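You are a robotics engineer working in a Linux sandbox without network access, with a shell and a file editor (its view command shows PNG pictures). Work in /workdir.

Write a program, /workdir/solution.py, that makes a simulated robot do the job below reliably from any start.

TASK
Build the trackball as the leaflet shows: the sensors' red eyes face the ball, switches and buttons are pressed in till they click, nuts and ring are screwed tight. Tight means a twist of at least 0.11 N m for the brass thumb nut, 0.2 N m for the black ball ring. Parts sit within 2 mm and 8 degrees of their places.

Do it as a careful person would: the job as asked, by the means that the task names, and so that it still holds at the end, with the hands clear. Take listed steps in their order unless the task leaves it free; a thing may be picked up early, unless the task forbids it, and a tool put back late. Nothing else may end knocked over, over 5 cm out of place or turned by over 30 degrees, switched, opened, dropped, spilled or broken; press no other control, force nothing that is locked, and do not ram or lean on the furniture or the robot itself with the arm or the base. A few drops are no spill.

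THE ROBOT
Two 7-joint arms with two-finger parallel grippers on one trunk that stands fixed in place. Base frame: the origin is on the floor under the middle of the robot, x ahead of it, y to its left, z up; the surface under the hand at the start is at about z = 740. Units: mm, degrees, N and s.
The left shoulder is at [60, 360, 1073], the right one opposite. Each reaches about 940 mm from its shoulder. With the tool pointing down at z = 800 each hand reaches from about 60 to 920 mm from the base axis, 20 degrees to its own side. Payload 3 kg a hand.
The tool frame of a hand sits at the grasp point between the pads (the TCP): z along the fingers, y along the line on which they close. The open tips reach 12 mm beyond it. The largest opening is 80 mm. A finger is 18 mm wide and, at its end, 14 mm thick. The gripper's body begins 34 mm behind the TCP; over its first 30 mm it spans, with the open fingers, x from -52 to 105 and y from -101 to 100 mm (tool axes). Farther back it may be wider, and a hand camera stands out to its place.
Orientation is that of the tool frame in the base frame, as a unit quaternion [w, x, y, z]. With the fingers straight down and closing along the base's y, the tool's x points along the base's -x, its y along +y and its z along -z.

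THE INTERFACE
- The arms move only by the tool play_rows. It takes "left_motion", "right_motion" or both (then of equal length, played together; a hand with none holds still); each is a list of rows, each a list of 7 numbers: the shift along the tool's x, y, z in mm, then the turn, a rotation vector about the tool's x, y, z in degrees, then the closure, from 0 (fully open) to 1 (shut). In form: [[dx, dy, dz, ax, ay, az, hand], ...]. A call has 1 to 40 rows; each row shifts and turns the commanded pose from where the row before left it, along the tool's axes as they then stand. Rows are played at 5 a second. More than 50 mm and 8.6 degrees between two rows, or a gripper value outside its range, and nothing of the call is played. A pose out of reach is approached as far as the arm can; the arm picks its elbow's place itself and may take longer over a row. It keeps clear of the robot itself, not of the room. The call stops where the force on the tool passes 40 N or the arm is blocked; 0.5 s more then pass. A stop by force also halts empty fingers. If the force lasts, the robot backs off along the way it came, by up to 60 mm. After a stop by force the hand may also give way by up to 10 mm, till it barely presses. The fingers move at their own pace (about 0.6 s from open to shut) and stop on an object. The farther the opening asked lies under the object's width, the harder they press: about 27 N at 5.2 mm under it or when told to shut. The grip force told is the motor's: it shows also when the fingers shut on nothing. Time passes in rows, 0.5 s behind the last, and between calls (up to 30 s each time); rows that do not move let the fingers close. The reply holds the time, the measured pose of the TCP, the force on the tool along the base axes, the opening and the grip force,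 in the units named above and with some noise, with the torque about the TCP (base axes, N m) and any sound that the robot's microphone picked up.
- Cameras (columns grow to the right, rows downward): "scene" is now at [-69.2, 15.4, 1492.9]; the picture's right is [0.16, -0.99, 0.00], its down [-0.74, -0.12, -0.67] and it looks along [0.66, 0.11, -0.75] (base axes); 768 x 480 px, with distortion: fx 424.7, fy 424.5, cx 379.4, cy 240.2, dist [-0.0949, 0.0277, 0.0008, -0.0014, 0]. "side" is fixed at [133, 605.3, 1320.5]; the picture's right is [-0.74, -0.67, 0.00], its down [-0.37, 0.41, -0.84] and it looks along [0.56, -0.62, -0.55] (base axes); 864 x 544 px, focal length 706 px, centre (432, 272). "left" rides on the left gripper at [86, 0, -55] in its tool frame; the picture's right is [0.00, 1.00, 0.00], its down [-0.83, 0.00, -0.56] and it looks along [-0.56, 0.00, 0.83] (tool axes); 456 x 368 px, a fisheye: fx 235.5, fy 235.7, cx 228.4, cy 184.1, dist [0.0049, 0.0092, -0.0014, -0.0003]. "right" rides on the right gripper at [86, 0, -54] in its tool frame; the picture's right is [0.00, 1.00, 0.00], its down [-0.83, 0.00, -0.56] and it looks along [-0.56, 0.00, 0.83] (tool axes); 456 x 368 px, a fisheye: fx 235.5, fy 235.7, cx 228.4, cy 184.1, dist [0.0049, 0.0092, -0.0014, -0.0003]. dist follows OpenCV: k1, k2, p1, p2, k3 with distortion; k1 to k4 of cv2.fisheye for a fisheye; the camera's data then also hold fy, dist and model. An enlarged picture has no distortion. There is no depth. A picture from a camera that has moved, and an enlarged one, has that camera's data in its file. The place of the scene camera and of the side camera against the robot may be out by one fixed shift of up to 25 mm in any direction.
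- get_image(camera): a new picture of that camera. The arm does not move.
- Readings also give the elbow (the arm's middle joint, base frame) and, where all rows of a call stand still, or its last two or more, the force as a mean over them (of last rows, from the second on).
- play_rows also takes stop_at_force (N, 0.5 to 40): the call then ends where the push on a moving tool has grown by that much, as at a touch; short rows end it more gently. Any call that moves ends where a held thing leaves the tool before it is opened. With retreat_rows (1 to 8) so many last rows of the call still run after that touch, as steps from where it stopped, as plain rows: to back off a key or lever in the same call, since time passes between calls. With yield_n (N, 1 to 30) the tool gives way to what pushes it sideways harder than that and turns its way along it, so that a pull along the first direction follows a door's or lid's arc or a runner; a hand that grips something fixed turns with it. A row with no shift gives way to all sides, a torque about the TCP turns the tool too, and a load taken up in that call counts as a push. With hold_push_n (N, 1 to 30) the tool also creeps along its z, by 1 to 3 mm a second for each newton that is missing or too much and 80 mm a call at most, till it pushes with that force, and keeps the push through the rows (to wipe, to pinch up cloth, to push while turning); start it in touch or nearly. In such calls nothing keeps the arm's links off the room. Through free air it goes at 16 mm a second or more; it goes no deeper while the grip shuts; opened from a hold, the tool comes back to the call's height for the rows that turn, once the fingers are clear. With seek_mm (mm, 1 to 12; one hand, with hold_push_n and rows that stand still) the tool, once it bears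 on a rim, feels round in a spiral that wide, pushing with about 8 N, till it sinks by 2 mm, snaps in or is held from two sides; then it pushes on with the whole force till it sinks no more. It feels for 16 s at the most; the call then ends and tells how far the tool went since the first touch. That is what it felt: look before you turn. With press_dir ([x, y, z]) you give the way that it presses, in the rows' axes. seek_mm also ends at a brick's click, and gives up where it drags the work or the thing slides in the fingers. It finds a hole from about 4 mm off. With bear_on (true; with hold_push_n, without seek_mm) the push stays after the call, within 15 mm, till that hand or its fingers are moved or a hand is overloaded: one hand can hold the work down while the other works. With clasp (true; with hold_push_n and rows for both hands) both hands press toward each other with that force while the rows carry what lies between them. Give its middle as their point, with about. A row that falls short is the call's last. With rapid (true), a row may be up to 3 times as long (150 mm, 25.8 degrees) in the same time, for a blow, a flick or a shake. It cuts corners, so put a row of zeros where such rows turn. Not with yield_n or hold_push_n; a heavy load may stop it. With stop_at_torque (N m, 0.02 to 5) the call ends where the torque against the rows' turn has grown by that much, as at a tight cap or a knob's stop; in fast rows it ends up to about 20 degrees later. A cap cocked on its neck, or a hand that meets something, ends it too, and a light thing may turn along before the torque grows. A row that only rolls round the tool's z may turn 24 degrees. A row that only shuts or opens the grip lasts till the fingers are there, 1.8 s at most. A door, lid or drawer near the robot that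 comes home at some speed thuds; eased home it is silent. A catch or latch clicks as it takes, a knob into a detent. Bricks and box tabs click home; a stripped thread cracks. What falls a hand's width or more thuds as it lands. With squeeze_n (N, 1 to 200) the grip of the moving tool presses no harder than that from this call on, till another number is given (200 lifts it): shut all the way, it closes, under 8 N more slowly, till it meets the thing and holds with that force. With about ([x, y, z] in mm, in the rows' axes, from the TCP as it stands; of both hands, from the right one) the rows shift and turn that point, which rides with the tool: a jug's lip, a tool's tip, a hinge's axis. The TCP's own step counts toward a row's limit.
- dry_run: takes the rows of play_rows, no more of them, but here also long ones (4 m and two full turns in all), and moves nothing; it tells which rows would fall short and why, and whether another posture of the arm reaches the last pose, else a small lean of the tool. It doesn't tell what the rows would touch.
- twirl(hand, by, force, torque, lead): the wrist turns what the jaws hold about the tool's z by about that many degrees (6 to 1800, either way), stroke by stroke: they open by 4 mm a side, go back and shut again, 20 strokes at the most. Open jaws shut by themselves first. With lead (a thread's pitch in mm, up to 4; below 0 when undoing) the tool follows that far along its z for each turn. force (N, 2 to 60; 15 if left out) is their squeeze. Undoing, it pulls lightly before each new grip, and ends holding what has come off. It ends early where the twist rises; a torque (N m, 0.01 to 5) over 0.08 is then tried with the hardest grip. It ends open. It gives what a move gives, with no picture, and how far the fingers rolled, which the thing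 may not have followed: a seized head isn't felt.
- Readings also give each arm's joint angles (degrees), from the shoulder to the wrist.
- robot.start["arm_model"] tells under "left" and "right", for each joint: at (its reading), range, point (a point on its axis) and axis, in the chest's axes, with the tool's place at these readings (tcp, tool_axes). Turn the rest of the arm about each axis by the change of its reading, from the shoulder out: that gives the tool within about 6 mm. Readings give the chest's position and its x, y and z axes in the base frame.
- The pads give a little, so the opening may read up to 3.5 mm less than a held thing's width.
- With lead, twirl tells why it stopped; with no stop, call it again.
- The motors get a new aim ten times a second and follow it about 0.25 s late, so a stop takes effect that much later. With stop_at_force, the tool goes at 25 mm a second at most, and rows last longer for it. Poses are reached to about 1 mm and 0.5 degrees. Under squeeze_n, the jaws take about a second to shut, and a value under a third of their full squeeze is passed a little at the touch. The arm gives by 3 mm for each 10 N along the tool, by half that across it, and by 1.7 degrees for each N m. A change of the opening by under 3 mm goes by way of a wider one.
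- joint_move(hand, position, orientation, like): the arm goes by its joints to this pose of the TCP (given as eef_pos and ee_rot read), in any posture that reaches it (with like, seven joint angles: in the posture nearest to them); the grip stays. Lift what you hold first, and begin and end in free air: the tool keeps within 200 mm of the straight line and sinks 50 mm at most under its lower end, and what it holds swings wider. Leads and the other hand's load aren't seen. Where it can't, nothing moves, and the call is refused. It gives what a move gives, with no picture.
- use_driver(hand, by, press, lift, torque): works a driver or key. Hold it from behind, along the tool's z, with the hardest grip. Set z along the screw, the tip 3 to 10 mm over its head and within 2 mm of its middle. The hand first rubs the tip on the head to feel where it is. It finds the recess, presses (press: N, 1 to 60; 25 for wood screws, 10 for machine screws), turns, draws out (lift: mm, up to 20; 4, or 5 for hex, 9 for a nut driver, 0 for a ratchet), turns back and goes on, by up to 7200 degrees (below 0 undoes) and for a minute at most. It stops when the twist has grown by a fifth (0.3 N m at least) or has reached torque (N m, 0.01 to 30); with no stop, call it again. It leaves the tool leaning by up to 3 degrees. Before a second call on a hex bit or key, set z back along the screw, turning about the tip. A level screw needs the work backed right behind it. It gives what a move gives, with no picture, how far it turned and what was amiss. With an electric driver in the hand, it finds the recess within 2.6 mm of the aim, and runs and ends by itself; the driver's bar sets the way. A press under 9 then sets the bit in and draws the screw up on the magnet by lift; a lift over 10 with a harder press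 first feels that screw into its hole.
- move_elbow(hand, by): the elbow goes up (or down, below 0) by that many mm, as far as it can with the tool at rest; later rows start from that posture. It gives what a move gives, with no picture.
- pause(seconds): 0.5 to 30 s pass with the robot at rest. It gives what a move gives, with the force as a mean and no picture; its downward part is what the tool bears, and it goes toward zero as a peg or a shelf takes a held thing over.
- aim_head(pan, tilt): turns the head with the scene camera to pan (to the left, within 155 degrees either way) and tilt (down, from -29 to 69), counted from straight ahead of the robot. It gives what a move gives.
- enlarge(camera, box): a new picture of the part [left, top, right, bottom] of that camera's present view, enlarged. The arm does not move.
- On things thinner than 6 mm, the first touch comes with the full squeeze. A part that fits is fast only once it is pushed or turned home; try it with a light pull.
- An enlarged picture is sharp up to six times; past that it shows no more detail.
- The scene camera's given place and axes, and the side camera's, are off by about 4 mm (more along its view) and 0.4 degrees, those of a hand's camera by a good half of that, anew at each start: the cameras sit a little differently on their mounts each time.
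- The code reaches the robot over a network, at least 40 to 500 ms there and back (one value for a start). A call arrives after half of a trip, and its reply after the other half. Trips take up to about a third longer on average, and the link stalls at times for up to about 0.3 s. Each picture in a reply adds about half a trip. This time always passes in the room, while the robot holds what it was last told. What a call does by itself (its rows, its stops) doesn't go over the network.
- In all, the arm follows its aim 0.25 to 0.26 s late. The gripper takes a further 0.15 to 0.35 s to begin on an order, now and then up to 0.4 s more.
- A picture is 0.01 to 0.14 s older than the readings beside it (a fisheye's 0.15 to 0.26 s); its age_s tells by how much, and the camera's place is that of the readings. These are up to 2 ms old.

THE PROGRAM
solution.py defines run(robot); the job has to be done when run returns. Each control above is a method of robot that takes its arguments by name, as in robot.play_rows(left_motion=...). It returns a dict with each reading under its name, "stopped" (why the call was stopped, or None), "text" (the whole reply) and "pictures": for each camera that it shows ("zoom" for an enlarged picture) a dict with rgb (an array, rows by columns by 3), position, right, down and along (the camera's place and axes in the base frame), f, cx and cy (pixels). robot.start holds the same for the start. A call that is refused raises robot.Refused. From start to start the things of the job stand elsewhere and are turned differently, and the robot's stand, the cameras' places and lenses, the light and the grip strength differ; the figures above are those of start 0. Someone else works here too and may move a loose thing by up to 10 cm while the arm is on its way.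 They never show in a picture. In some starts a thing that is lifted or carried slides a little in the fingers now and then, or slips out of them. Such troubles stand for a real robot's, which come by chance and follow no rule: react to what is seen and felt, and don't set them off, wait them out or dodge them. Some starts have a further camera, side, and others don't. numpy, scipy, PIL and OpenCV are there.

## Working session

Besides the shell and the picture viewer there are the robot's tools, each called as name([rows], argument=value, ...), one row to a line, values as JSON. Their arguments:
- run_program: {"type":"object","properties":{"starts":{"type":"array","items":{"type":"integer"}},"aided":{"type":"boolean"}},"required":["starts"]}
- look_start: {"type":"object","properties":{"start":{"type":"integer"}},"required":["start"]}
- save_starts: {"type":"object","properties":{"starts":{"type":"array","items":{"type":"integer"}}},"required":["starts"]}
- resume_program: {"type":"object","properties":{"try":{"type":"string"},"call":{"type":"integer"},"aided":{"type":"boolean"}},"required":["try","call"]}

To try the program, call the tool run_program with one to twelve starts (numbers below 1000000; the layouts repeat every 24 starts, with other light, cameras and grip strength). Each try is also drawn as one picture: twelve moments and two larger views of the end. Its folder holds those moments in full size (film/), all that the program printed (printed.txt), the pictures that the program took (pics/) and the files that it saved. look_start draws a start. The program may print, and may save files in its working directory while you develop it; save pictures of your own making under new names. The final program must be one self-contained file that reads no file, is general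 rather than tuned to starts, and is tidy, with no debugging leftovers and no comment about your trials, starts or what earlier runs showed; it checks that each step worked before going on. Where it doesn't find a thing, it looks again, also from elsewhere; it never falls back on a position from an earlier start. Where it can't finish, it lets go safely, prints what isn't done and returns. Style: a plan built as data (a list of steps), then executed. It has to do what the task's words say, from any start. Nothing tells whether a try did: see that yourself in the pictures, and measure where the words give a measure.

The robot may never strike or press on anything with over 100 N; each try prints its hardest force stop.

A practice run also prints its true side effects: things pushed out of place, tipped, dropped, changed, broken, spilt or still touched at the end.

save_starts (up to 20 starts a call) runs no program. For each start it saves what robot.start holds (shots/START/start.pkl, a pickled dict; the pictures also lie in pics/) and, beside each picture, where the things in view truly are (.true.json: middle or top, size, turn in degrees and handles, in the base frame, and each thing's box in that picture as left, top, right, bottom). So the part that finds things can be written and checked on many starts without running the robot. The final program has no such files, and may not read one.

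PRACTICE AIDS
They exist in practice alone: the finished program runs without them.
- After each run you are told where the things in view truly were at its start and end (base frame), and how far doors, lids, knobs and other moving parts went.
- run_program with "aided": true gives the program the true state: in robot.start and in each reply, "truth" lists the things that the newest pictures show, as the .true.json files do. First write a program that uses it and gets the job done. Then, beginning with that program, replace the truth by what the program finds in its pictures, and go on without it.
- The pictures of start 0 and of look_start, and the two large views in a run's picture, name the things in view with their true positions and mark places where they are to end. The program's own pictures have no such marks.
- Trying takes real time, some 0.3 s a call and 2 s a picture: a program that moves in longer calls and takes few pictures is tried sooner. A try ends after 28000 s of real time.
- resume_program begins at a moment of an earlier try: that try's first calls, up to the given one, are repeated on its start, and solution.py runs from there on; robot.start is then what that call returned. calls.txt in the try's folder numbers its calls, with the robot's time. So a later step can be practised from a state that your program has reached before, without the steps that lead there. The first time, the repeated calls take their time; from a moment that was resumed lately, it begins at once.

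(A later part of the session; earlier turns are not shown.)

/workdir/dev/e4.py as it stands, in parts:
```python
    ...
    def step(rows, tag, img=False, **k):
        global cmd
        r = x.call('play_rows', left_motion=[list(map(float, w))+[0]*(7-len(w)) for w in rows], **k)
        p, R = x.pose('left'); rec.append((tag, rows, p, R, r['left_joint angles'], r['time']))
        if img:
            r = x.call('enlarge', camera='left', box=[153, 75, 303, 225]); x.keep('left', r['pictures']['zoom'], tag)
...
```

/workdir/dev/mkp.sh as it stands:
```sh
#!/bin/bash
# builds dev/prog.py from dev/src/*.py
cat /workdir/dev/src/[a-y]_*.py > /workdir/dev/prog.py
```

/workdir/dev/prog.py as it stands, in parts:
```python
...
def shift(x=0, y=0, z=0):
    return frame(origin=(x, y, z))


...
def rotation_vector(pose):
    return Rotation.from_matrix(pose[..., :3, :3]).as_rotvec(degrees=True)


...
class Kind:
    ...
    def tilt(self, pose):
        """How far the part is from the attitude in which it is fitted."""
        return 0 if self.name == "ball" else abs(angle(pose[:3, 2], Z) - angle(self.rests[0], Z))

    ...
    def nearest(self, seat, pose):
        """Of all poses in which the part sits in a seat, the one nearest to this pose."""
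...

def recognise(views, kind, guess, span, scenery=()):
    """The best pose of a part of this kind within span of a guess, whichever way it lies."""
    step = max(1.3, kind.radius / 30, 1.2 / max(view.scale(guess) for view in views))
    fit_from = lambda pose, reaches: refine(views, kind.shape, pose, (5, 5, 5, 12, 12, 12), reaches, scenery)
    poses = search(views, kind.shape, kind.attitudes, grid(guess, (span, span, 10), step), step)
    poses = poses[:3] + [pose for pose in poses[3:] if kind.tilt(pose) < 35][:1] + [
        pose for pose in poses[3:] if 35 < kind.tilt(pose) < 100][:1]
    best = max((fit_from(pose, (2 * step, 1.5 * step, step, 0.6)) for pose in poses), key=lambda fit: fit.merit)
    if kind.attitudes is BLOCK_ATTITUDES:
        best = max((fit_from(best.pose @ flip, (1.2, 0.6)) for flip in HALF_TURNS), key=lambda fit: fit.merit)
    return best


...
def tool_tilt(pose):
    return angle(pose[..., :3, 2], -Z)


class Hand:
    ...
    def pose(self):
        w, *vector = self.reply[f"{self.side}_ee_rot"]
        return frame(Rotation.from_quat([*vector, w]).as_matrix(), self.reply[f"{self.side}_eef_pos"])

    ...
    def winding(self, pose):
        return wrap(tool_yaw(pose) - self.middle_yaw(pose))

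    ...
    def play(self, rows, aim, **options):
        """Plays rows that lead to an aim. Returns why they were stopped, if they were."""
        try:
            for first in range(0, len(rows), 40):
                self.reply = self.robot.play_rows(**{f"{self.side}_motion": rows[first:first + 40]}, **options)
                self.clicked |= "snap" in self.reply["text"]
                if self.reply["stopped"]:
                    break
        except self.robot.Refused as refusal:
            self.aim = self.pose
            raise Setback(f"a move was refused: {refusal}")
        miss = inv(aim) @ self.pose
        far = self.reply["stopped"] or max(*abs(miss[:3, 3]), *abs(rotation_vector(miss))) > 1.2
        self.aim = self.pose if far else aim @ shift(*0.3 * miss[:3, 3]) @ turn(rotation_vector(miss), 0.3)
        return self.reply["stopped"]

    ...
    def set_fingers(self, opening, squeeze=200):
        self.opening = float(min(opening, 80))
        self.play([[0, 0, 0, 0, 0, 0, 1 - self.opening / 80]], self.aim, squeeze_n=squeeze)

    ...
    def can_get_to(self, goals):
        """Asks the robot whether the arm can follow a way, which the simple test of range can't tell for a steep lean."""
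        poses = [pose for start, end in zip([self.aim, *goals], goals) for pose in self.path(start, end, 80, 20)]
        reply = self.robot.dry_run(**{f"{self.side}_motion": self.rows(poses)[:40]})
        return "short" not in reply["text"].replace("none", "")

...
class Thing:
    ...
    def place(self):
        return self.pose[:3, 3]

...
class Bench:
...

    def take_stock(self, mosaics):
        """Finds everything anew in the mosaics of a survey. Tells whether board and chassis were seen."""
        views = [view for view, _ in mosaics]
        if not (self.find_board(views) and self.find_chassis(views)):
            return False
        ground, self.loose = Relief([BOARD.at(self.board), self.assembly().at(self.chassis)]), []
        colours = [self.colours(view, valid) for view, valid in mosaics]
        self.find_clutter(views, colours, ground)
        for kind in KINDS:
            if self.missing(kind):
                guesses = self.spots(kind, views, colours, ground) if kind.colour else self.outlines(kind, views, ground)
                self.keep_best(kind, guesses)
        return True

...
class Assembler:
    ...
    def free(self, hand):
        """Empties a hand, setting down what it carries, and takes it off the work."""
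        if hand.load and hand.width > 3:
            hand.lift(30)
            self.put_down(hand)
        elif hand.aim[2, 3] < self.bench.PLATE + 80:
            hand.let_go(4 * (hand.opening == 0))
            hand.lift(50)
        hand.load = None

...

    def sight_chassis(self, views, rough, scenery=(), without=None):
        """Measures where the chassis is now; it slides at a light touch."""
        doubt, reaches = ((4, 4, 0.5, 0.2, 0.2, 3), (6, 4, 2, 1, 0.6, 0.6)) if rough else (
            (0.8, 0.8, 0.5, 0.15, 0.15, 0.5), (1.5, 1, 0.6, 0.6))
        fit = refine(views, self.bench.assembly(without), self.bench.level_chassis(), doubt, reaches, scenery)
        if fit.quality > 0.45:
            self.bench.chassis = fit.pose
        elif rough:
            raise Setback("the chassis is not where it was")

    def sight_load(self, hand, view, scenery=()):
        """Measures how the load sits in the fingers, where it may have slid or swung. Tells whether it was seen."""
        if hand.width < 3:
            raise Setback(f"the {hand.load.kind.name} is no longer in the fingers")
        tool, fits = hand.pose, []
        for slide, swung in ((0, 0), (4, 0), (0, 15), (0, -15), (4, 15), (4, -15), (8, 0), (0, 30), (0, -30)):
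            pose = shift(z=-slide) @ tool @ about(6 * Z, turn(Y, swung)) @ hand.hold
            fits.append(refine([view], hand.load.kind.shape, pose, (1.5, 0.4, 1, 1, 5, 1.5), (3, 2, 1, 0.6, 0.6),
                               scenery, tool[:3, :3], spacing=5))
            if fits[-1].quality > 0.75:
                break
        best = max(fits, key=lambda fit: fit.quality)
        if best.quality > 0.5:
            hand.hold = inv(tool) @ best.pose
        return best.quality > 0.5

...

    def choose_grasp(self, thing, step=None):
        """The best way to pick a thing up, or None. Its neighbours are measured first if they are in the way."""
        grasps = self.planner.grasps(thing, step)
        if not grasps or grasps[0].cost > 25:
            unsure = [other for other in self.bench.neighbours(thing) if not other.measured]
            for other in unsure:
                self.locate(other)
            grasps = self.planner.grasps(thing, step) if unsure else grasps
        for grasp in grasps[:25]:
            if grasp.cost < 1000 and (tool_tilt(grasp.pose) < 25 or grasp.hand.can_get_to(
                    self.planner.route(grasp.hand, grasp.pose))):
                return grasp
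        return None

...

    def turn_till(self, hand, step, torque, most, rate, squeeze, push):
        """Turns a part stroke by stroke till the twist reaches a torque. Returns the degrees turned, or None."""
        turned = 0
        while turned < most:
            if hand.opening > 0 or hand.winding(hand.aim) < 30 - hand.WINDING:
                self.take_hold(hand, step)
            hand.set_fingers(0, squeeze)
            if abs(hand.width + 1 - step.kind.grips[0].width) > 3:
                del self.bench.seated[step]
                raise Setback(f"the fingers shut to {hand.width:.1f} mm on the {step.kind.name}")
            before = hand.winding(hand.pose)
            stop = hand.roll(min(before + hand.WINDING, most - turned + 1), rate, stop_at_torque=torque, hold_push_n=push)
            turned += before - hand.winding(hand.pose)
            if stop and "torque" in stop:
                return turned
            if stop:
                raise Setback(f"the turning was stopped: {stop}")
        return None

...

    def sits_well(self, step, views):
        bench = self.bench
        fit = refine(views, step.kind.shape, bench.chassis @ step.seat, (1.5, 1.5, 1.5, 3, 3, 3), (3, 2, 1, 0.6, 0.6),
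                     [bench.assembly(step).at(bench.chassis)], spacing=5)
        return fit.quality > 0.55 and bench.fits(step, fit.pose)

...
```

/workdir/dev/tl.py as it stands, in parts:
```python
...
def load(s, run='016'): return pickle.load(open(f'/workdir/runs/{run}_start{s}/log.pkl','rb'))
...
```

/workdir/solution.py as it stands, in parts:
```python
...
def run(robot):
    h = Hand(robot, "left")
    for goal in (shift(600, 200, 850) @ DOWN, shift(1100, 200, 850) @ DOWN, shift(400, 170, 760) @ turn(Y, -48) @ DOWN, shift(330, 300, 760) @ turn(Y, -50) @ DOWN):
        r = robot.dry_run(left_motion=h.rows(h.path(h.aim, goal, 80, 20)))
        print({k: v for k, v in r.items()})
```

run_program(starts=[0])

```text
start 0: the program ran to its end; ended at 1 s after 4 calls; force stops 0; side effects: none; picture: runs/017_start0/film.png
truly, at the start (base frame, mm): steel roller middle [568.0, 138.0, 759.0], turned -90.0 degrees; steel roller middle [616.0, 138.0, 759.0], turned -90.0 degrees; steel roller middle [664.0, 138.0, 759.0], turned -90.0 degrees; blue sensor middle [745.0, -107.0, 757.0], turned -140.0 degrees; blue sensor middle [644.0, -209.0, 757.0], turned 175.0 degrees; grey scroll wheel middle [732.0, 138.0, 763.0], turned -90.0 degrees; trackball cover middle [603.0, -110.0, 762.0], turned 89.0 degrees; yellow ball middle [792.0, 195.0, 769.0], turned -137.0 degrees; teal click switch middle [495.0, 189.0, 749.0], turned -169.0 degrees; teal click switch middle [704.0, 339.0, 749.0], turned 129.0 degrees; brass thumb nut middle [566.0, 180.0, 756.0], turned 80.0 degrees; brass thumb nut middle [593.0, -210.0, 756.0], turned -56.0 degrees; brass thumb nut middle [741.0, -11.0, 756.0], turned 1.0 degrees; black ball ring middle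 [760.0, -166.0, 752.0], turned -90.0 degrees; red button middle [397.0, 170.0, 749.0], turned -17.0 degrees; red button middle [498.0, 286.0, 749.0], turned -108.0 degrees
truly, at the end (base frame, mm): steel roller middle [568.0, 138.0, 759.0], turned -90.0 degrees; steel roller middle [616.0, 138.0, 759.0], turned -90.0 degrees; steel roller middle [664.0, 138.0, 759.0], turned -90.0 degrees; blue sensor middle [745.0, -107.0, 757.0], turned -140.0 degrees; blue sensor middle [644.0, -209.0, 757.0], turned 175.0 degrees; grey scroll wheel middle [732.0, 138.0, 763.0], turned -90.0 degrees; trackball cover middle [603.0, -110.0, 762.0], turned 89.0 degrees; yellow ball middle [792.0, 195.0, 769.0], turned -137.0 degrees; teal click switch middle [495.0, 189.0, 749.0], turned -169.0 degrees; teal click switch middle [704.0, 339.0, 749.0], turned 129.0 degrees; brass thumb nut middle [566.0, 180.0, 756.0], turned 80.0 degrees; brass thumb nut middle [593.0, -210.0, 756.0], turned -56.0 degrees; brass thumb nut middle [741.0, -11.0, 756.0], turned 1.0 degrees; black ball ring middle [760.0, -166.0, 752.0], turned -90.0 degrees; red button middle [397.0, 170.0, 749.0], turned -17.0 degrees; red button middle [498.0, 286.0, 749.0], turned -108.0 degrees
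{'stopped': None, 'text': 'every row is in reach', 'every row is in reach': '', 'pictures': {}}
{'stopped': None, 'text': 'left hand would fall short: row 4, 5, 6, 7 (row 4: the arm is stretched; short by 43.0 mm and 0.0 degrees; no clear posture reaches the last pose from here)', 'left hand would fall short': 'row 4, 5, 6, 7 (row 4: the arm is stretched; short by 43.0 mm and 0.0 degrees; no clear posture reaches the last pose from here)', 'pictures': {}}
{'stopped': None, 'text': 'every row is in reach', 'every row is in reach': '', 'pictures': {}}
{'stopped': None, 'text': 'left hand would fall short: row 6 (row 6: joint 4, 5, 7 at its end (1 is at the shoulder); short by 51.0 mm and 6.0 degrees; no clear posture reaches the last pose from here; it does with the tool turned by [0.0, 15.0, 0.0] degrees about the base axes)', 'left hand would fall short': 'row 6 (row 6: joint 4, 5, 7 at its end (1 is at the shoulder); short by 51.0 mm and 6.0 degrees; no clear posture reaches the last pose from here; it does with the tool turned by [0.0, 15.0, 0.0] degrees about the base axes)', 'pictures': {}}
```

```bash
cd /workdir/dev; python3 - <<'EOF'
import re
p='src/d_hand.py'; s=open(p).read()
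s=s.replace('''        return "short" not in reply["text"].replace("none", "")''','''        return "fall short" not in reply["text"]''')
open(p,'w').write(s)
EOF
cat > src/z_dev.py <<'EOF'


# ================= development hook (not part of the final program)
import pickle, time, traceback, functools, sys
np.set_printoptions(precision=2, suppress=True, linewidth=220)
TRACE, REC = [], [None]
def vec(T): return np.r_[T[:3, 3], rotation_vector(T)]
def note(*a):
    r = REC[0]; line = f"[{len(r.log) - 1} t{r.time:.0f}] " + " ".join(str(x) for x in a); TRACE.append(line)
    if getattr(r.robot, 'echo', False): sys.stdout.write(line + "\n")
def strip(r):
    r = dict(r); r['pictures'] = {k: {a: (b if a != 'rgb' else b.shape) for a, b in v.items()} for k, v in r.get('pictures', {}).items()}; return r
class Recorder:
    def __init__(s, robot):
        s.robot, s.start, s.Refused, s.time = robot, robot.start, robot.Refused, 0; s.log = [('start', {}, strip(robot.start))]
    def __getattr__(s, name):
        def call(**k):
            try: r = getattr(s.robot, name)(**k)
            except s.Refused as e:
                s.log.append((name, k, str(e))); note('REFUSED', name, e); raise
            s.log.append((name, k, strip(r))); s.time = r.get('time', s.time)
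            side = 'left' if 'left_motion' in k else 'right'
            extra = ' | '.join(x for x in r['text'].split('\n') if not x.startswith(('left_', 'right_', 'chest', 'head', 'time', 'truth')))
            opts = {a: b for a, b in k.items() if 'motion' not in a}
            if name == 'play_rows' and (extra or set(opts) - {'squeeze_n'}):
                note('    ', side[0], opts, r[side + '_eef_pos'], 'F', r[side + '_force'], 'Tz', r[side + '_torque'][2], 'w', r[side + '_width'],
                     extra.replace("the commanded pose now lies on the row's line, as far along as the tool got", '').replace(' on the tool changed by as much as was asked;', '')[:230])
            if name == 'dry_run' and 'short' in r['text']: note('    dry', r['text'][:150])
            return r
        return call
def spy(owner, name, after):
    old = owner[name] if isinstance(owner, dict) else getattr(owner, name)
    @functools.wraps(old)
    def new(*a, **k):
        r = old(*a, **k); after(r, *a, **k); return r
    if isinstance(owner, dict): owner[name] = new
    else: setattr(owner, name, new)
LASTFIT = [None]
def _keep(r, views, shape, *a, **k): LASTFIT[0] = r; FITS.append((len(REC[0].log) - 1, sys._getframe(2).f_code.co_name, r.pose, r.quality)) if sys._getframe(2).f_code.co_name not in ('<lambda>', 'guess') else None
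FITS = []
G = globals()
spy(G, 'refine', _keep)
spy(G, 'recognise', lambda r, v, kind, *a: note('  recognise', kind.name, len(v), 'q%.2f' % r.quality, r.pose[:3, 3], 'tilt %.0f' % kind.tilt(r.pose)))
spy(Bench, 'take_stock', lambda r, b, m: note('stock', r, *([vec(b.chassis), [(t.kind.name, *t.place[:2].round().astype(int).tolist(), round(float(t.score), 2)) for t in b.loose]] if r else [])))
spy(Assembler, 'choose_grasp', lambda g, *a: note('  grasp', None if g is None else f'{g.hand.side} c{g.cost:.0f} {g.pose[:3, 3]} tilt{tool_tilt(g.pose):.0f} wind{g.hand.winding(g.pose):.0f} w{g.width:.0f} op{g.opening} direct {g.direct}'))
spy(Assembler, 'sight_load', lambda r, a, h, *x: note('  load', r, 'q%.2f' % LASTFIT[0].quality, h.hold[:3, 3], 'w', h.width, 'tilt %.1f' % h.load.kind.tilt(h.pose @ h.hold)))
spy(Assembler, 'sight_chassis', lambda r, a, *x, **k: note('  chassis q%.2f' % LASTFIT[0].quality, LASTFIT[0].total, vec(a.bench.chassis)))
spy(Assembler, 'line_up', lambda r, a, h, *x, **k: note('  goal', r[:3, 3], 'tilt %.1f' % tool_tilt(r), 'off', (h.pose - r)[:3, 3]))
spy(Assembler, 'sits_well', lambda r, a, step, v: note('  sits', step.name, r, 'q%.2f' % LASTFIT[0].quality, LASTFIT[0].total, vec(inv(a.bench.chassis) @ LASTFIT[0].pose @ inv(step.kind.nearest(a.bench.chassis @ step.seat, LASTFIT[0].pose)) @ a.bench.chassis @ shift(*step.seat[:3, 3])) - np.r_[step.seat[:3, 3], 0, 0, 0]))
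spy(Assembler, 'turn_till', lambda r, a, h, step, tq, *x: note('  turned', r, 'till', tq))
spy(Assembler, 'put_down', lambda r, a, h: note('  put down', a.bench.loose[-1].place))
def _before(name):
    old = getattr(Assembler, name)
    def new(self, step):
        note('==', name, step.name); return old(self, step)
    setattr(Assembler, name, new)
for _n in ('fit', 'inspect', 'recover'): _before(_n)
_print = print
def print(*a):
    note('!!', *a); _print(f't{REC[0].time:.0f}', *a)
_run = run
def run(robot):
    REC[0] = Recorder(robot)
    try: _run(REC[0])
    except Exception:
        note(traceback.format_exc()); _print(traceback.format_exc()[-900:])
    finally:
        if not getattr(robot, 'echo', False):
            open('trace.txt', 'w').write('\n'.join(TRACE) + '\n'); pickle.dump((REC[0].log, FITS), open('log.pkl', 'wb'))
EOF
cat > mkd.sh <<'EOF'
#!/bin/bash
# dev build: program + hook -> solution.py
bash /workdir/dev/mkp.sh; cat /workdir/dev/prog.py /workdir/dev/src/z_dev.py > /workdir/solution.py; cd /workdir; python3 -c "import solution"
EOF
bash mkd.sh; ls ../runs/016_start0 ../runs/016_start0/pics | head -20; head -5 ../runs/016_start0/calls.txt
```

```text
../runs/016_start0:
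calls.txt
film
film.png
log.pkl
pics
printed.txt
solution.py

../runs/016_start0/pics:
000_left.json
000_left.png
000_right.json
000_right.png
000_scene.json
000_scene.png
000_side.json
000_side.png
004_scene.json
004_scene.png
1 1.5 s play_rows
2 2.8 s play_rows
3 4.1 s aim_head
4 4.4 s get_image
5 4.7 s enlarge
```

run_program(starts=[0,1,2], aided=true)

```text
start 0: the program ran to its end; ended at 432 s after 226 calls; force stops 0; side effects: none; picture: runs/018_start0/film.png
truly, at the start (base frame, mm): steel roller middle [568.0, 138.0, 759.0], turned -90.0 degrees; steel roller middle [616.0, 138.0, 759.0], turned -90.0 degrees; steel roller middle [664.0, 138.0, 759.0], turned -90.0 degrees; blue sensor middle [745.0, -107.0, 757.0], turned -140.0 degrees; blue sensor middle [644.0, -209.0, 757.0], turned 175.0 degrees; grey scroll wheel middle [732.0, 138.0, 763.0], turned -90.0 degrees; trackball cover middle [603.0, -110.0, 762.0], turned 89.0 degrees; yellow ball middle [792.0, 195.0, 769.0], turned -137.0 degrees; teal click switch middle [495.0, 189.0, 749.0], turned -169.0 degrees; teal click switch middle [704.0, 339.0, 749.0], turned 129.0 degrees; brass thumb nut middle [566.0, 180.0, 756.0], turned 80.0 degrees; brass thumb nut middle [593.0, -210.0, 756.0], turned -56.0 degrees; brass thumb nut middle [741.0, -11.0, 756.0], turned 1.0 degrees; black ball ring middle [760.0, -166.0, 752.0], turned -90.0 degrees; red button middle [397.0, 170.0, 749.0], turned -17.0 degrees; red button middle [498.0, 286.0, 749.0], turned -108.0 degrees
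truly, at the end (base frame, mm): steel roller middle [647.0, 3.0, 769.0], turned -30.0 degrees; steel roller middle [648.0, 38.0, 769.0], turned -149.0 degrees; steel roller middle [678.0, 21.0, 769.0], turned -90.0 degrees; blue sensor middle [676.0, 53.0, 769.0], turned -30.0 degrees; blue sensor middle [677.0, -11.0, 769.0], turned -150.0 degrees; grey scroll wheel middle [588.0, 21.0, 773.0], turned -89.0 degrees; trackball cover middle [603.0, -110.0, 762.0], turned 89.0 degrees; yellow ball middle [792.0, 195.0, 769.0], turned -137.0 degrees; teal click switch middle [495.0, 189.0, 749.0], turned -169.0 degrees; teal click switch middle [704.0, 339.0, 749.0], turned 129.0 degrees; brass thumb nut middle [566.0, 180.0, 756.0], turned 80.0 degrees; brass thumb nut middle [593.0, -210.0, 756.0], turned -56.0 degrees; brass thumb nut middle [741.0, -11.0, 756.0], turned 1.0 degrees; black ball ring middle [760.0, -166.0, 752.0], turned -90.0 degrees; red button middle [397.0, 170.0, 749.0], turned -17.0 degrees; red button middle [498.0, 286.0, 749.0], turned -108.0 degrees
 the tool's z of: [110.0, -250.0]
[204 t385]      l {} [498.2, 286.5, 888.2] F [0.1, -0.4, 0.4] Tz 0.0 w 59.5 left joints allow a turn about the tool's z of: [110.0, -250.0]
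[205 t392]      l {} [639.5, 230.7, 1100.0] F [-0.1, -0.8, -0.7] Tz 0.0 w 69.7 left joints allow a turn about the tool's z of: [260.0, -100.0]
[206 t395]      r {} [639.0, -229.5, 1100.2] F [0.1, -0.6, -0.6] Tz -0.01 w 69.6 right joints allow a turn about the tool's z of: [110.0, -220.0]
[214 t395] stock True [633.96  19.39 759.4   -0.    -0.     0.37] [('cover', 605, -110, 0.96), ('ball', 795, 195, 0.85), ('ring', 763, -168, 0.94), ('button', 499, 286, 0.96), ('button', 399, 169, 0.87), ('switch', 497, 188, 0.81), ('switch', 706, 339, 0.7), ('nut', 568, 179, 1.0), ('nut', 595, -211, 0.97), ('nut', 745, -9, 0.78), ('wheel', 399, 170, 0.64)]
[214 t395] == fit scroll wheel
[214 t395] !! scroll wheel: no place to look from is free and within reach
t395 scroll wheel: no place to look from is free and within reach
[214 t395] == recover scroll wheel
[215 t410]      r {} [539.5, -170.0, 1060.0] F [0.3, -0.4, 0.5] Tz 0.01 w 69.6 right joints allow a turn about the tool's z of: [100.0, -220.0]
[216 t412]      l {} [539.7, 170.0, 1060.4] F [-0.6, 0.7, 0.2] Tz 0.01 w 69.7 left joints allow a turn about the tool's z of: [270.0, -90.0]
[224 t412] stock True [633.77  19.49 759.4   -0.    -0.     0.4 ] [('cover', 605, -111, 0.98), ('ball', 792, 195, 0.75), ('ring', 761, -167, 0.61), ('button', 399, 169, 0.96), ('button', 500, 287, 0.91), ('switch', 498, 189, 0.83), ('switch', 707, 341, 0.74), ('nut', 570, 180, 0.96), ('nut', 596, -211, 0.94), ('nut', 746, -13, 0.7), ('wheel', 399, 170, 0.77)]
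[224 t412] == fit scroll wheel
[224 t412] !! scroll wheel: no place to look from is free and within reach
t412 scroll wheel: no place to look from is free and within reach
[225 t429]      l {} [420.1, 420.3, 960.2] F [0.7, 0.2, 0.2] Tz 0.03 w 59.8 left joints allow a turn about the tool's z of: [200.0, -170.0]
[226 t431]      r {} [419.9, -419.7, 960.0] F [-0.8, -0.8, -0.9] Tz -0.01 w 69.6 right joints allow a turn about the tool's z of: [170.0, -240.0]
[226 t431] !! Not done: scroll wheel, switch 1, switch 2, look over the inside, cover, thumb nut 1, thumb nut 2, thumb nut 3, ball, ball ring, button 1, button 2, look over the trackball
t431 Not done: scroll wheel, switch 1, switch 2, look over the inside, cover, thumb nut 1, thumb nut 2, thumb nut 3, ball, ball ring, button 1, button 2, look over the trackball

start 1: the program ran to its end; ended at 1148 s after 554 calls; force stops 0; side effects: none; picture: runs/018_start1/film.png
truly, at the start (base frame, mm): steel roller middle [568.0, 138.0, 759.0], turned -90.0 degrees; steel roller middle [616.0, 138.0, 759.0], turned -90.0 degrees; steel roller middle [664.0, 138.0, 759.0], turned -90.0 degrees; blue sensor middle [493.0, 69.0, 750.0], turned 81.0 degrees; blue sensor middle [779.0, 61.0, 757.0], turned 30.0 degrees; grey scroll wheel middle [732.0, 138.0, 763.0], turned -90.0 degrees; trackball cover middle [518.0, -115.0, 761.0], turned -105.0 degrees; yellow ball middle [776.0, 258.0, 769.0], turned 177.0 degrees; teal click switch middle [697.0, 320.0, 749.0], turned 110.0 degrees; teal click switch middle [664.0, 262.0, 755.0], turned -68.0 degrees; brass thumb nut middle [775.0, 173.0, 756.0], turned -154.0 degrees; brass thumb nut middle [730.0, 178.0, 756.0], turned -88.0 degrees;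 brass thumb nut middle [610.0, -216.0, 756.0], turned 129.0 degrees; black ball ring middle [680.0, -190.0, 752.0], turned -87.0 degrees; red button middle [495.0, 362.0, 749.0], turned -139.0 degrees; red button middle [508.0, 22.0, 754.0], turned 42.0 degrees
truly, at the end (base frame, mm): steel roller middle [643.0, 6.0, 769.0], turned -27.0 degrees; steel roller middle [641.0, 41.0, 769.0], turned -146.0 degrees; steel roller middle [673.0, 24.0, 769.0], turned -87.0 degrees; blue sensor middle [669.0, 56.0, 769.0], turned -27.0 degrees; blue sensor middle [672.0, -7.0, 769.0], turned -147.0 degrees; grey scroll wheel middle [593.0, 20.0, 776.0], turned -87.0 degrees; trackball cover middle [404.0, 169.0, 755.0], turned -90.0 degrees; yellow ball middle [776.0, 258.0, 769.0], turned 177.0 degrees; teal click switch middle [594.0, -9.0, 768.0], turned 92.0 degrees; teal click switch middle [591.0, 51.0, 768.0], turned -88.0 degrees; brass thumb nut middle [775.0, 173.0, 756.0], turned -154.0 degrees; brass thumb nut middle [784.0, 216.0, 756.0], turned -81.0 degrees; brass thumb nut middle [610.0, -216.0, 756.0], turned 129.0 degrees; black ball ring middle [680.0, -190.0, 752.0], turned -87.0 degrees; red button middle [495.0, 362.0, 749.0], turned -139.0 degrees; red button middle [508.0, 22.0, 754.0], turned 42.0 degrees
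gnise cover 2 q0.98 [406.09 168.97 765.24] tilt 0
[539 t1115]   grasp left c3 [431.91 204.94 769.99] tilt0 wind68 w30 op46 direct True
[540 t1122]      l {} [432.7, 204.9, 800.5] F [0.0, 0.2, -0.7] Tz -0.02 w 45.9 left joints allow a turn about the tool's z of: [280.0, -140.0]
[542 t1123]      l {} [431.7, 206.2, 787.7] F [-0.1, -0.5, 0.6] Tz -0.04 w 45.9 left joints allow a turn about the tool's z of: [280.0, -140.0]
[543 t1125]      l {'stop_at_force': 6} [431.6, 204.9, 770.1] F [-0.3, 0.7, 0.3] Tz -0.02 w 45.9 left joints allow a turn about the tool's z of: [280.0, -140.0]
[544 t1127]      l {'squeeze_n': 200} [431.6, 204.9, 770.2] F [-0.8, -0.2, -0.1] Tz -0.02 w 29.6 left joints allow a turn about the tool's z of: [280.0, -140.0]
[545 t1129]      l {} [431.7, 204.5, 805.6] F [0.2, 0.1, -1.0] Tz 0.01 w 29.6 left joints allow a turn about the tool's z of: [280.0, -140.0]
[546 t1129]   load True q0.78 [ 25.41 -36.     4.85] w 29.6 tilt 0.3
[547 t1133]      l {} [650.5, 57.5, 829.4] F [0.2, 1.1, -0.7] Tz 0.01 w 29.6 left joints allow a turn about the tool's z of: [270.0, -120.0]
[548 t1133]   load True q0.87 [ 25.77 -35.9    4.75] w 29.6 tilt 0.1
[548 t1133] !! cover: the chassis is not where it was
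t1133 cover: the chassis is not where it was
[549 t1135]      l {} [649.5, 57.8, 860.2] F [0.6, 0.7, -0.4] Tz 0.02 w 29.6 left joints allow a turn about the tool's z of: [270.0, -120.0]
[550 t1139]      l {} [434.2, 206.4, 784.9] F [-0.1, -0.8, -1.0] Tz 0.02 w 29.6 left joints allow a turn about the tool's z of: [280.0, -140.0]
[551 t1142]      l {'stop_at_force': 4} [430.5, 205.1, 770.4] F [1.0, -0.3, -0.3] Tz -0.01 w 29.6 left joints allow a turn about the tool's z of: [280.0, -140.0] | stopped in row 9 (left hand): the force 
[552 t1144]      l {'squeeze_n': 200} [430.3, 205.2, 770.4] F [0.3, -0.8, -0.2] Tz -0.01 w 41.7 left joints allow a turn about the tool's z of: [280.0, -140.0]
[553 t1145]      l {} [430.8, 206.7, 814.9] F [0.3, -0.4, -0.4] Tz -0.05 w 41.7 left joints allow a turn about the tool's z of: [280.0, -140.0]
[553 t1145]   put down [404.74 169.17 765.76]
[554 t1148]      l {} [418.7, 418.6, 962.0] F [0.2, -0.2, 0.0] Tz 0.0 w 41.7 left joints allow a turn about the tool's z of: [250.0, -170.0]
[554 t1148] !! Not done: cover, thumb nut 1, thumb nut 2, thumb nut 3, ball, ball ring, button 1, button 2, look over the trackball
t1148 Not done: cover, thumb nut 1, thumb nut 2, thumb nut 3, ball, ball ring, button 1, button 2, look over the trackball

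start 2: the program ran to its end; ended at 382 s after 202 calls; force stops 2, the hardest at 40 N; side effects: none; picture: runs/018_start2/film.png
truly, at the start (base frame, mm): steel roller middle [568.0, 138.0, 759.0], turned -90.0 degrees; steel roller middle [616.0, 138.0, 759.0], turned -90.0 degrees; steel roller middle [664.0, 138.0, 759.0], turned -90.0 degrees; blue sensor middle [634.0, -71.0, 757.0], turned -127.0 degrees; blue sensor middle [617.0, -170.0, 757.0], turned -15.0 degrees; grey scroll wheel middle [732.0, 138.0, 763.0], turned -90.0 degrees; trackball cover middle [524.0, -144.0, 762.0], turned -180.0 degrees; yellow ball middle [702.0, 278.0, 769.0], turned 68.0 degrees; teal click switch middle [762.0, 184.0, 755.0], turned -64.0 degrees; teal click switch middle [662.0, 188.0, 755.0], turned 93.0 degrees; brass thumb nut middle [785.0, -165.0, 756.0], turned 31.0 degrees; brass thumb nut middle [743.0, -223.0, 756.0], turned 102.0 degrees; brass thumb nut middle [490.0, -9.0, 749.0], turned 79.0 degrees; black ball ring middle [717.0, -109.0, 752.0], turned -48.0 degrees; red button middle [576.0, 328.0, 749.0], turned 27.0 degrees; red button middle [758.0, 18.0, 756.0], turned -42.0 degrees
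truly, at the end (base frame, mm): steel roller middle [646.0, 34.0, 769.0], turned -151.0 degrees; steel roller middle [676.0, 15.0, 769.0], turned -91.0 degrees; steel roller middle [457.0, 73.0, 747.0], turned -90.0 degrees; blue sensor middle [634.0, -71.0, 757.0], turned -127.0 degrees; blue sensor middle [617.0, -170.0, 757.0], turned -15.0 degrees; grey scroll wheel middle [732.0, 138.0, 763.0], turned -90.0 degrees; trackball cover middle [524.0, -144.0, 762.0], turned -180.0 degrees; yellow ball middle [702.0, 278.0, 769.0], turned 68.0 degrees; teal click switch middle [762.0, 184.0, 755.0], turned -64.0 degrees; teal click switch middle [662.0, 188.0, 755.0], turned 93.0 degrees; brass thumb nut middle [785.0, -165.0, 756.0], turned 31.0 degrees; brass thumb nut middle [743.0, -223.0, 756.0], turned 102.0 degrees; brass thumb nut middle [490.0, -9.0, 749.0], turned 79.0 degrees; black ball ring middle [717.0, -109.0, 752.0], turned -48.0 degrees; red button middle [576.0, 328.0, 749.0], turned 27.0 degrees; red button middle [758.0, 18.0, 756.0], turned -42.0 degrees
or', 620, -171, 0.66), ('sensor', 632, -72, 0.63), ('switch', 665, 190, 0.87), ('switch', 765, 188, 0.72), ('nut', 489, -8, 0.89), ('nut', 746, -223, 0.73), ('nut', 789, -164, 0.66), ('wheel', 731, 139, 0.91), ('roller', 634, -73, 0.3)]
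[194 t354] == fit roller 3
[195 t366]      l {} [420.0, 418.8, 960.2] F [-0.5, 0.0, 0.9] Tz 0.0 w 70.2 left joints allow a turn about the tool's z of: [240.0, -170.0] | stops so far: 2, the hardest at 40 N
[196 t374]      r {} [585.8, -97.9, 818.4] F [-0.1, 0.7, 0.1] Tz 0.0 w 60.0 right joints allow a turn about the tool's z of: [250.0, -170.0] | stops so far: 2, the hardest at 40 N
[198 t378]      r {} [585.6, -97.7, 818.6] F [0.7, -0.8, 0.2] Tz 0.0 w 60.0 right joints allow a turn about the tool's z of: [190.0, -230.0] | stops so far: 2, the hardest at 40 N
[199 t378]   recognise roller 2 q0.22 [633.94 -67.73 743.91] tilt 76
[199 t378] !! roller 3: a close look shows no roller at [634. -73. 754.]
t378 roller 3: a close look shows no roller at [634. -73. 754.]
[200 t379]      r {'squeeze_n': 200} [585.6, -97.7, 818.6] F [0.7, -0.2, 0.2] Tz 0.01 w 60.0 right joints allow a turn about the tool's z of: [190.0, -230.0] | stops so far: 2, the hardest at 40 N
[201 t380]      r {} [586.4, -98.2, 868.6] F [-0.1, 0.1, 0.6] Tz -0.02 w 60.0 right joints allow a turn about the tool's z of: [190.0, -230.0] | stops so far: 2, the hardest at 40 N
[202 t382]      r {} [573.1, -116.1, 876.1] F [-0.2, -0.2, 0.6] Tz 0.01 w 60.0 right joints allow a turn about the tool's z of: [180.0, -240.0] | the right forearm leant on something, up to 31 N | stops so far: 3, the hardest at 40 N | stopped in row 4 (right hand): the arm was blocked (forearm on something 
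[202 t382] !! clearing the right hand: the right hand was stopped: stopped in row 4 (right hand): the arm was blocked (forearm on something outside); the commanded pose is now the measured one
t382 clearing the right hand: the right hand was stopped: stopped in row 4 (right hand): the arm was blocked (forearm on something outside); the commanded pose is now the measured one
[202 t382] !! Not done: roller 3, sensor 1, sensor 2, scroll wheel, switch 1, switch 2, look over the inside, cover, thumb nut 1, thumb nut 2, thumb nut 3, ball, ball ring, button 1, button 2, look over the trackball
t382 Not done: roller 3, sensor 1, sensor 2, scroll wheel, switch 1, switch 2, look over the inside, cover, thumb nut 1, thumb nut 2, thumb nut 3, ball, ball ring, button 1, button 2, look over the trackball
```

```bash
cd /workdir/dev; python3 - <<'EOF'
p='src/z_dev.py'; s=open(p).read()
s=s.replace("getattr(r.robot, 'echo', False)","ECHO[0]").replace("getattr(robot, 'echo', False)","ECHO[0]").replace("TRACE, REC = [], [None]","TRACE, REC, ECHO = [], [None], [False]")
s=s.replace("('left_', 'right_', 'chest', 'head', 'time', 'truth')","('left_', 'right_', 'chest', 'head', 'time', 'truth', 'left joints', 'right joints', 'stops so far')")
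open(p,'w').write(s)
EOF
cat > tr.sh <<'EOF'
#!/bin/bash
# tr.sh run start from to
f=/workdir/runs/$1_start$2/trace.txt; [ -f $f ] || f=/workdir/runs/$1_start$2/printed.txt
sed -E "s/ ?(left|right) joints allow a turn about the tool's z of: \[[^]]*\]//; s/\| stops so far[^|]*//" $f | grep -vE '^t[0-9]' | grep -vE '\{\} \[.*w [0-9.]+ *$' | grep -vE "squeeze_n': 200\} \[.*w [0-9.]+ *$" | awk -v a=${3:-0} -v b=${4:-99999} '{n=substr($1,2)+0; if(n>=a&&n<=b)print}' | cut -c1-${5:-210}
EOF
chmod +x tr.sh; ./tr.sh 018 0 0 175
```

```text
[12 t4] stock True [634.1   18.63 759.38  -0.    -0.     0.08] [('cover', 604, -111, 0.96), ('ball', 795, 195, 0.84), ('ring', 762, -166, 0.93), ('button', 499, 287, 0.96), ('button', 398, 170, 0.87), ('sensor'
[12 t4] == fit roller 1
[17 t28]   recognise roller 2 q0.93 [664.4  137.56 759.13] tilt 0
[17 t28]   grasp left c7 [664.4  137.53 766.13] tilt0 wind-25 w10 op26 direct True
[21 t35]      l {'stop_at_force': 6} [664.4, 138.4, 766.1] F [0.0, -0.8, -0.1] Tz 0.0 w 26.2
[24 t38]   load True q0.45 [-0.5  -0.07  7.23] w 9.0 tilt 0.1
[26 t41]   load True q0.39 [-2.08  0.05 10.12] w 9.0 tilt 12.3
[26 t41]   chassis q0.95 258 [632.88  20.09 759.09   0.04  -0.02   0.13]
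[26 t41]   goal [679.29  24.32 778.18] tilt 12.0 off [ 1.31 -4.62 36.32]
[28 t45]      l {'stop_at_force': 6} [679.5, 24.5, 790.7] F [-0.6, -0.2, -0.4] Tz 0.0 w 9.0
[29 t45]   load True q0.76 [-2.06 -0.01 10.64] w 9.0 tilt 2.5
[29 t45]   chassis q0.86 173 [632.76  19.86 758.97  -0.02   0.02   0.19]
[29 t45]   goal [679.27  23.8  778.71] tilt 9.5 off [ 0.23  0.7  11.99]
[33 t51]      l {'stop_at_force': 5} [679.1, 22.6, 778.9] F [1.8, -2.6, 2.0] Tz -0.04 w 9.0
[36 t54]   chassis q0.93 311 [631.73  20.49 759.22  -0.01   0.02   0.44]
[36 t54]   sits roller 1 True q0.82 53 [-0.02 -0.63  0.18 -0.09 -0.   -1.27]
[36 t54] == fit roller 2
[40 t63]   recognise roller 2 q0.92 [616.73 137.66 758.98] tilt 0
[40 t63]   grasp left c9 [616.73 137.64 765.98] tilt0 wind-23 w10 op26 direct True
[44 t73]      l {'stop_at_force': 6} [616.4, 138.5, 765.2] F [-0.1, 0.1, 0.7] Tz -0.01 w 26.0
[47 t76]   load True q0.40 [-1.27 -0.11  6.14] w 9.1 tilt 1.6
[49 t80]   load True q0.77 [-1.35 -0.02  6.17] w 9.1 tilt 0.5
[49 t80]   chassis q0.82 266 [631.79  20.46 759.21   0.01   0.     0.59]
[49 t80]   goal [648.7   39.15 774.93] tilt 1.8 off [ 0.2   0.35 38.97]
[51 t84]      l {'stop_at_force': 6} [648.5, 38.8, 786.6] F [-0.2, 0.7, -0.4] Tz 0.02 w 9.1
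[52 t84]   load True q0.62 [-1.26 -0.1   6.61] w 9.1 tilt 2.6
[52 t84]   chassis q0.74 300 [631.98  20.52 759.22   0.01   0.01   0.53]
[52 t84]   goal [648.65  38.91 775.44] tilt 0.8 off [-0.15 -0.11 11.16]
[53 t87]      l {'stop_at_force': 5} [648.6, 38.6, 775.7] F [-0.4, -0.3, 0.7] Tz 0.04 w 9.1 | stopped in row 7 (left hand): the force 
[56 t90]   chassis q0.82 441 [631.77  20.5  759.08  -0.    -0.06   0.41]
[56 t90]   sits roller 2 True q0.83 54 [ 0.01 -0.4   0.01 -0.11  0.2   0.38]
[56 t90] == fit roller 3
[60 t100]   recognise roller 2 q0.89 [568.66 138.04 759.  ] tilt 0
[60 t100]   grasp left c9 [568.66 138.   766.  ] tilt0 wind-21 w10 op26 direct True
[64 t110]      l {'stop_at_force': 6} [568.1, 138.3, 766.2] F [0.2, -0.4, -0.1] Tz -0.01 w 25.9
[67 t113]   load True q0.51 [-0.59 -0.1   7.56] w 8.6 tilt 0.2
[69 t117]   load True q0.38 [ 1.   -0.11  8.07] w 8.6 tilt 14.7
[69 t117]   chassis q0.82 335 [632.09  20.59 759.19   0.02   0.     0.39]
[69 t117]   goal [647.17   3.53 776.85] tilt 14.0 off [ 0.33  0.07 39.15]
[71 t122]      l {'stop_at_force': 6} [647.3, 3.2, 788.3] F [0.4, -0.4, -0.8] Tz 0.03 w 8.6
[72 t122]   load True q0.79 [-0.9  -0.08  7.88] w 8.6 tilt 15.0
[72 t122]   chassis q0.78 299 [631.66  20.56 758.76   0.01  -0.01   0.34]
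[72 t122]   goal [646.93   3.37 776.26] tilt 1.2 off [ 0.37 -0.17 12.04]
[74 t126]      l {'stop_at_force': 5} [647.3, 3.1, 776.6] F [0.1, 0.3, 0.9] Tz 0.02 w 8.6 | stopped in row 8 (left hand): the force 
[77 t130]   chassis q0.79 456 [632.08  20.44 759.02   0.03   0.03   0.47]
[77 t130]   sits roller 3 True q0.77 56 [-0.06 -0.21  0.02 -0.01 -0.02 -0.3 ]
[77 t130] == fit sensor 1
[82 t144]   recognise sensor 2 q0.86 [ 745.12 -107.44  757.99] tilt 0
[82 t144]   grasp right c1 [ 745.03 -107.35  773.49] tilt0 wind-115 w18 op34 direct True
[86 t153]      r {'stop_at_force': 6} [746.1, -107.2, 773.3] F [0.4, -0.2, 0.5] Tz 0.01 w 34.0
[89 t156]   load True q0.97 [-0.16  0.01 15.32] w 17.2 tilt 0.4
[91 t161]   load True q0.92 [-0.04  0.03 15.11] w 17.2 tilt 0.2
[91 t161]   chassis q0.92 351 [631.81  20.42 759.01  -0.03   0.02   0.33]
[91 t161]   goal [676.05  52.67 784.19] tilt 0.3 off [-1.75 -0.57 39.01]
[93 t165]      r {'stop_at_force': 6} [676.6, 53.1, 795.8] F [-0.1, 0.4, 0.6] Tz 0.02 w 17.2
[94 t165]   load True q0.95 [-0.17  0.   15.16] w 17.2 tilt 1.0
[94 t165]   chassis q0.88 297 [631.84  20.59 758.72  -0.01   0.05   0.18]
[94 t165]   goal [676.26  52.84 783.94] tilt 1.2 off [ 0.34  0.26 11.86]
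[98 t171]      r {'stop_at_force': 5} [676.6, 53.8, 784.4] F [1.8, 2.1, 2.8] Tz -0.01 w 17.2
[101 t175]   chassis q0.84 421 [631.96  20.76 759.04  -0.03   0.03   0.25]
[101 t175]   sits sensor 1 True q0.95 71 [-0.06  0.49  0.28  0.51 -0.41  0.15]
[101 t175] == fit sensor 2
[105 t184]   recognise sensor 2 q0.88 [ 644.21 -209.32  757.95] tilt 1
[105 t184]   grasp right c4 [ 644.1  -209.11  773.45] tilt1 wind-64 w8 op24 direct True
[109 t194]      r {'stop_at_force': 6} [645.0, -207.9, 772.9] F [0.0, -0.3, 0.1] Tz -0.02 w 24.4
[112 t198]   load True q0.96 [-0.34 -0.26 15.9 ] w 7.3 tilt 2.5
[114 t201]   load True q0.90 [-0.52 -0.19 16.02] w 7.3 tilt 0.9
[114 t201]   chassis q0.75 358 [632.03  20.61 759.19  -0.01   0.03   0.24]
[114 t201]   goal [675.92 -11.96 785.27] tilt 2.6 off [-0.22  1.96 38.33]
[116 t204]      r {'stop_at_force': 6} [676.3, -11.6, 797.1] F [-0.3, -0.4, 0.6] Tz -0.02 w 7.3
[117 t204]   load True q0.92 [-0.89 -0.22 16.27] w 7.3 tilt 0.6
[117 t204]   chassis q0.64 290 [631.9   20.58 759.31   0.     0.01   0.26]
[117 t204]   goal [675.58 -12.11 785.64] tilt 2.4 off [ 0.72  0.51 11.46]
[121 t210]      r {'stop_at_force': 5} [675.9, -11.6, 791.0] F [1.3, 0.5, 0.7] Tz 0.02 w 7.3 | stopped in row 6 (right hand): the force 
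[122 t217]      r {'hold_push_n': 8, 'seek_mm': 3} [677.2, -11.1, 787.1] F [-0.1, -1.2, 1.5] Tz -0.01 w 7.3 | the right tool went since the first touch: [0.9, 0.2, -3.2] | stopped in row 5 (right hand): it sank
[125 t220]   chassis q0.70 432 [632.03  20.42 759.17  -0.01   0.08   0.29]
[125 t220]   sits sensor 2 True q0.90 65 [-0.05  0.29  0.71  0.07  1.29  0.24]
[125 t220] == fit scroll wheel
[130 t234]   recognise wheel 2 q0.98 [732.26 138.39 763.32] tilt 0
[130 t234]   grasp left c1 [732.26 138.41 781.32] tilt0 wind63 w9 op25 direct True
[134 t243]      l {'stop_at_force': 6} [732.2, 138.3, 780.4] F [-0.8, -0.4, 0.6] Tz 0.01 w 25.0
[137 t246]   load True q0.71 [-2.95 -0.25 15.9 ] w 8.0 tilt 0.0
[139 t249]   load True q0.35 [-1.63 -0.18 18.9 ] w 8.0 tilt 0.5
[139 t249]   chassis q0.87 277 [632.    20.59 759.2   -0.     0.     0.38]
[139 t249]   goal [596.34  20.3  794.7 ] tilt 0.7 off [-1.94  0.7  44.8 ]
[141 t253]      l {'stop_at_force': 6} [596.3, 20.3, 814.7] F [-0.6, -0.5, -0.1] Tz 0.04 w 8.0
[142 t253]   load True q0.52 [-5.57 -0.   18.38] w 8.0 tilt 0.2
[142 t253]   chassis q0.88 309 [632.01  20.8  759.08   0.    -0.02   0.4 ]
[142 t253]   goal [592.41  20.21 794.04] tilt 0.6 off [ 3.89  0.09 20.66]
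[146 t261]      l {'stop_at_force': 5} [592.2, 20.3, 798.9] F [-0.4, -0.1, -0.2] Tz -0.01 w 8.0 | stopped in row 10 (left hand): the force 
[147 t267]      l {'hold_push_n': 8, 'seek_mm': 3} [588.5, 21.6, 791.3] F [0.1, -0.8, 1.7] Tz -0.03 w 8.0 | the left tool went since the first touch: [-3.8, 1.5, -7.7] | stopped in row 5 (left hand): it sank an
[150 t270]   chassis q0.82 544 [631.89  20.54 759.05   0.     0.01   0.44]
[150 t270]   sits scroll wheel False q0.41 62 [ 0.18  0.54  0.61 -2.57 -0.   -0.82]
[152 t273]   chassis q0.74 604 [631.99  20.82 759.21  -0.03   0.     0.54]
[152 t273]   sits scroll wheel False q0.28 83 [-1.61  1.08 -0.5   2.79 -0.   -3.36]
[154 t279]   chassis q0.76 1083 [631.92  20.49 759.19   0.    -0.05   0.45]
[154 t279]   sits scroll wheel False q0.14 156 [ 0.11  0.4   0.66 -2.75 -0.    0.89]
[156 t284]   chassis q0.77 1630 [631.68  20.79 759.21   0.01  -0.06   0.42]
[156 t284]   sits scroll wheel False q0.26 220 [-2.5   0.76 -0.25  0.16 -0.   -2.86]
[156 t284] !! scroll wheel: the wheel does not sit in its place
[156 t284] == recover scroll wheel
[166 t296] stock True [633.08  19.27 759.39  -0.    -0.     0.47] [('cover', 604, -110, 0.96), ('ball', 794, 195, 0.84), ('ring', 762, -167, 0.92), ('button', 499, 287, 0.96), ('button', 397, 170, 0.86), ('swit
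[166 t296] == fit scroll wheel
[171 t320]   recognise wheel 2 q0.58 [497.38 286.31 752.59] tilt 88
[173 t326]   recognise wheel 3 q0.58 [497.64 286.31 752.34] tilt 89
[173 t326] !! scroll wheel: a close look shows no wheel at [498. 286. 754.]
[173 t326] == recover scroll wheel
```

```bash
cd /workdir/dev; cat > pm2.py <<'EOF'
import sys,cv2,numpy as np
run=sys.argv[1]; ims=[]
for n in sys.argv[2:]:
    im=cv2.imread(f'/workdir/runs/{run}/pics/{int(n):03d}_zoom.png'); im=cv2.resize(im,(456,456)); cv2.putText(im,n,(3,16),0,.55,(0,255,255),1,cv2.LINE_AA); ims.append(im)
c=3 if len(ims) in (3,5,6,9) else min(4,len(ims))
while len(ims)%c: ims.append(ims[0]*0)
cv2.imwrite('/tmp/m.png',np.vstack([np.hstack(ims[i:i+c]) for i in range(0,len(ims),c)]))
EOF
python3 pm2.py 018_start0 24 26 29 137 139 142
```

```text
[ WARN:0@0.026] global loadsave.cpp:275 findDecoder imread_('/workdir/runs/018_start0/pics/024_zoom.png'): can't open/read file: check file path/integrity
Traceback (most recent call last):
  File "/workdir/dev/pm2.py", line 4, in <module>
    im=cv2.imread(f'/workdir/runs/{run}/pics/{int(n):03d}_zoom.png'); im=cv2.resize(im,(456,456)); cv2.putText(im,n,(3,16),0,.55,(0,255,255),1,cv2.LINE_AA); ims.append(im)
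                                                                         ~~~~~~~~~~^^^^^^^^^^^^^^
cv2.error: OpenCV(4.12.0) /io/opencv/modules/imgproc/src/resize.cpp:4208: error: (-215:Assertion failed) !ssize.empty() in function 'resize'
```

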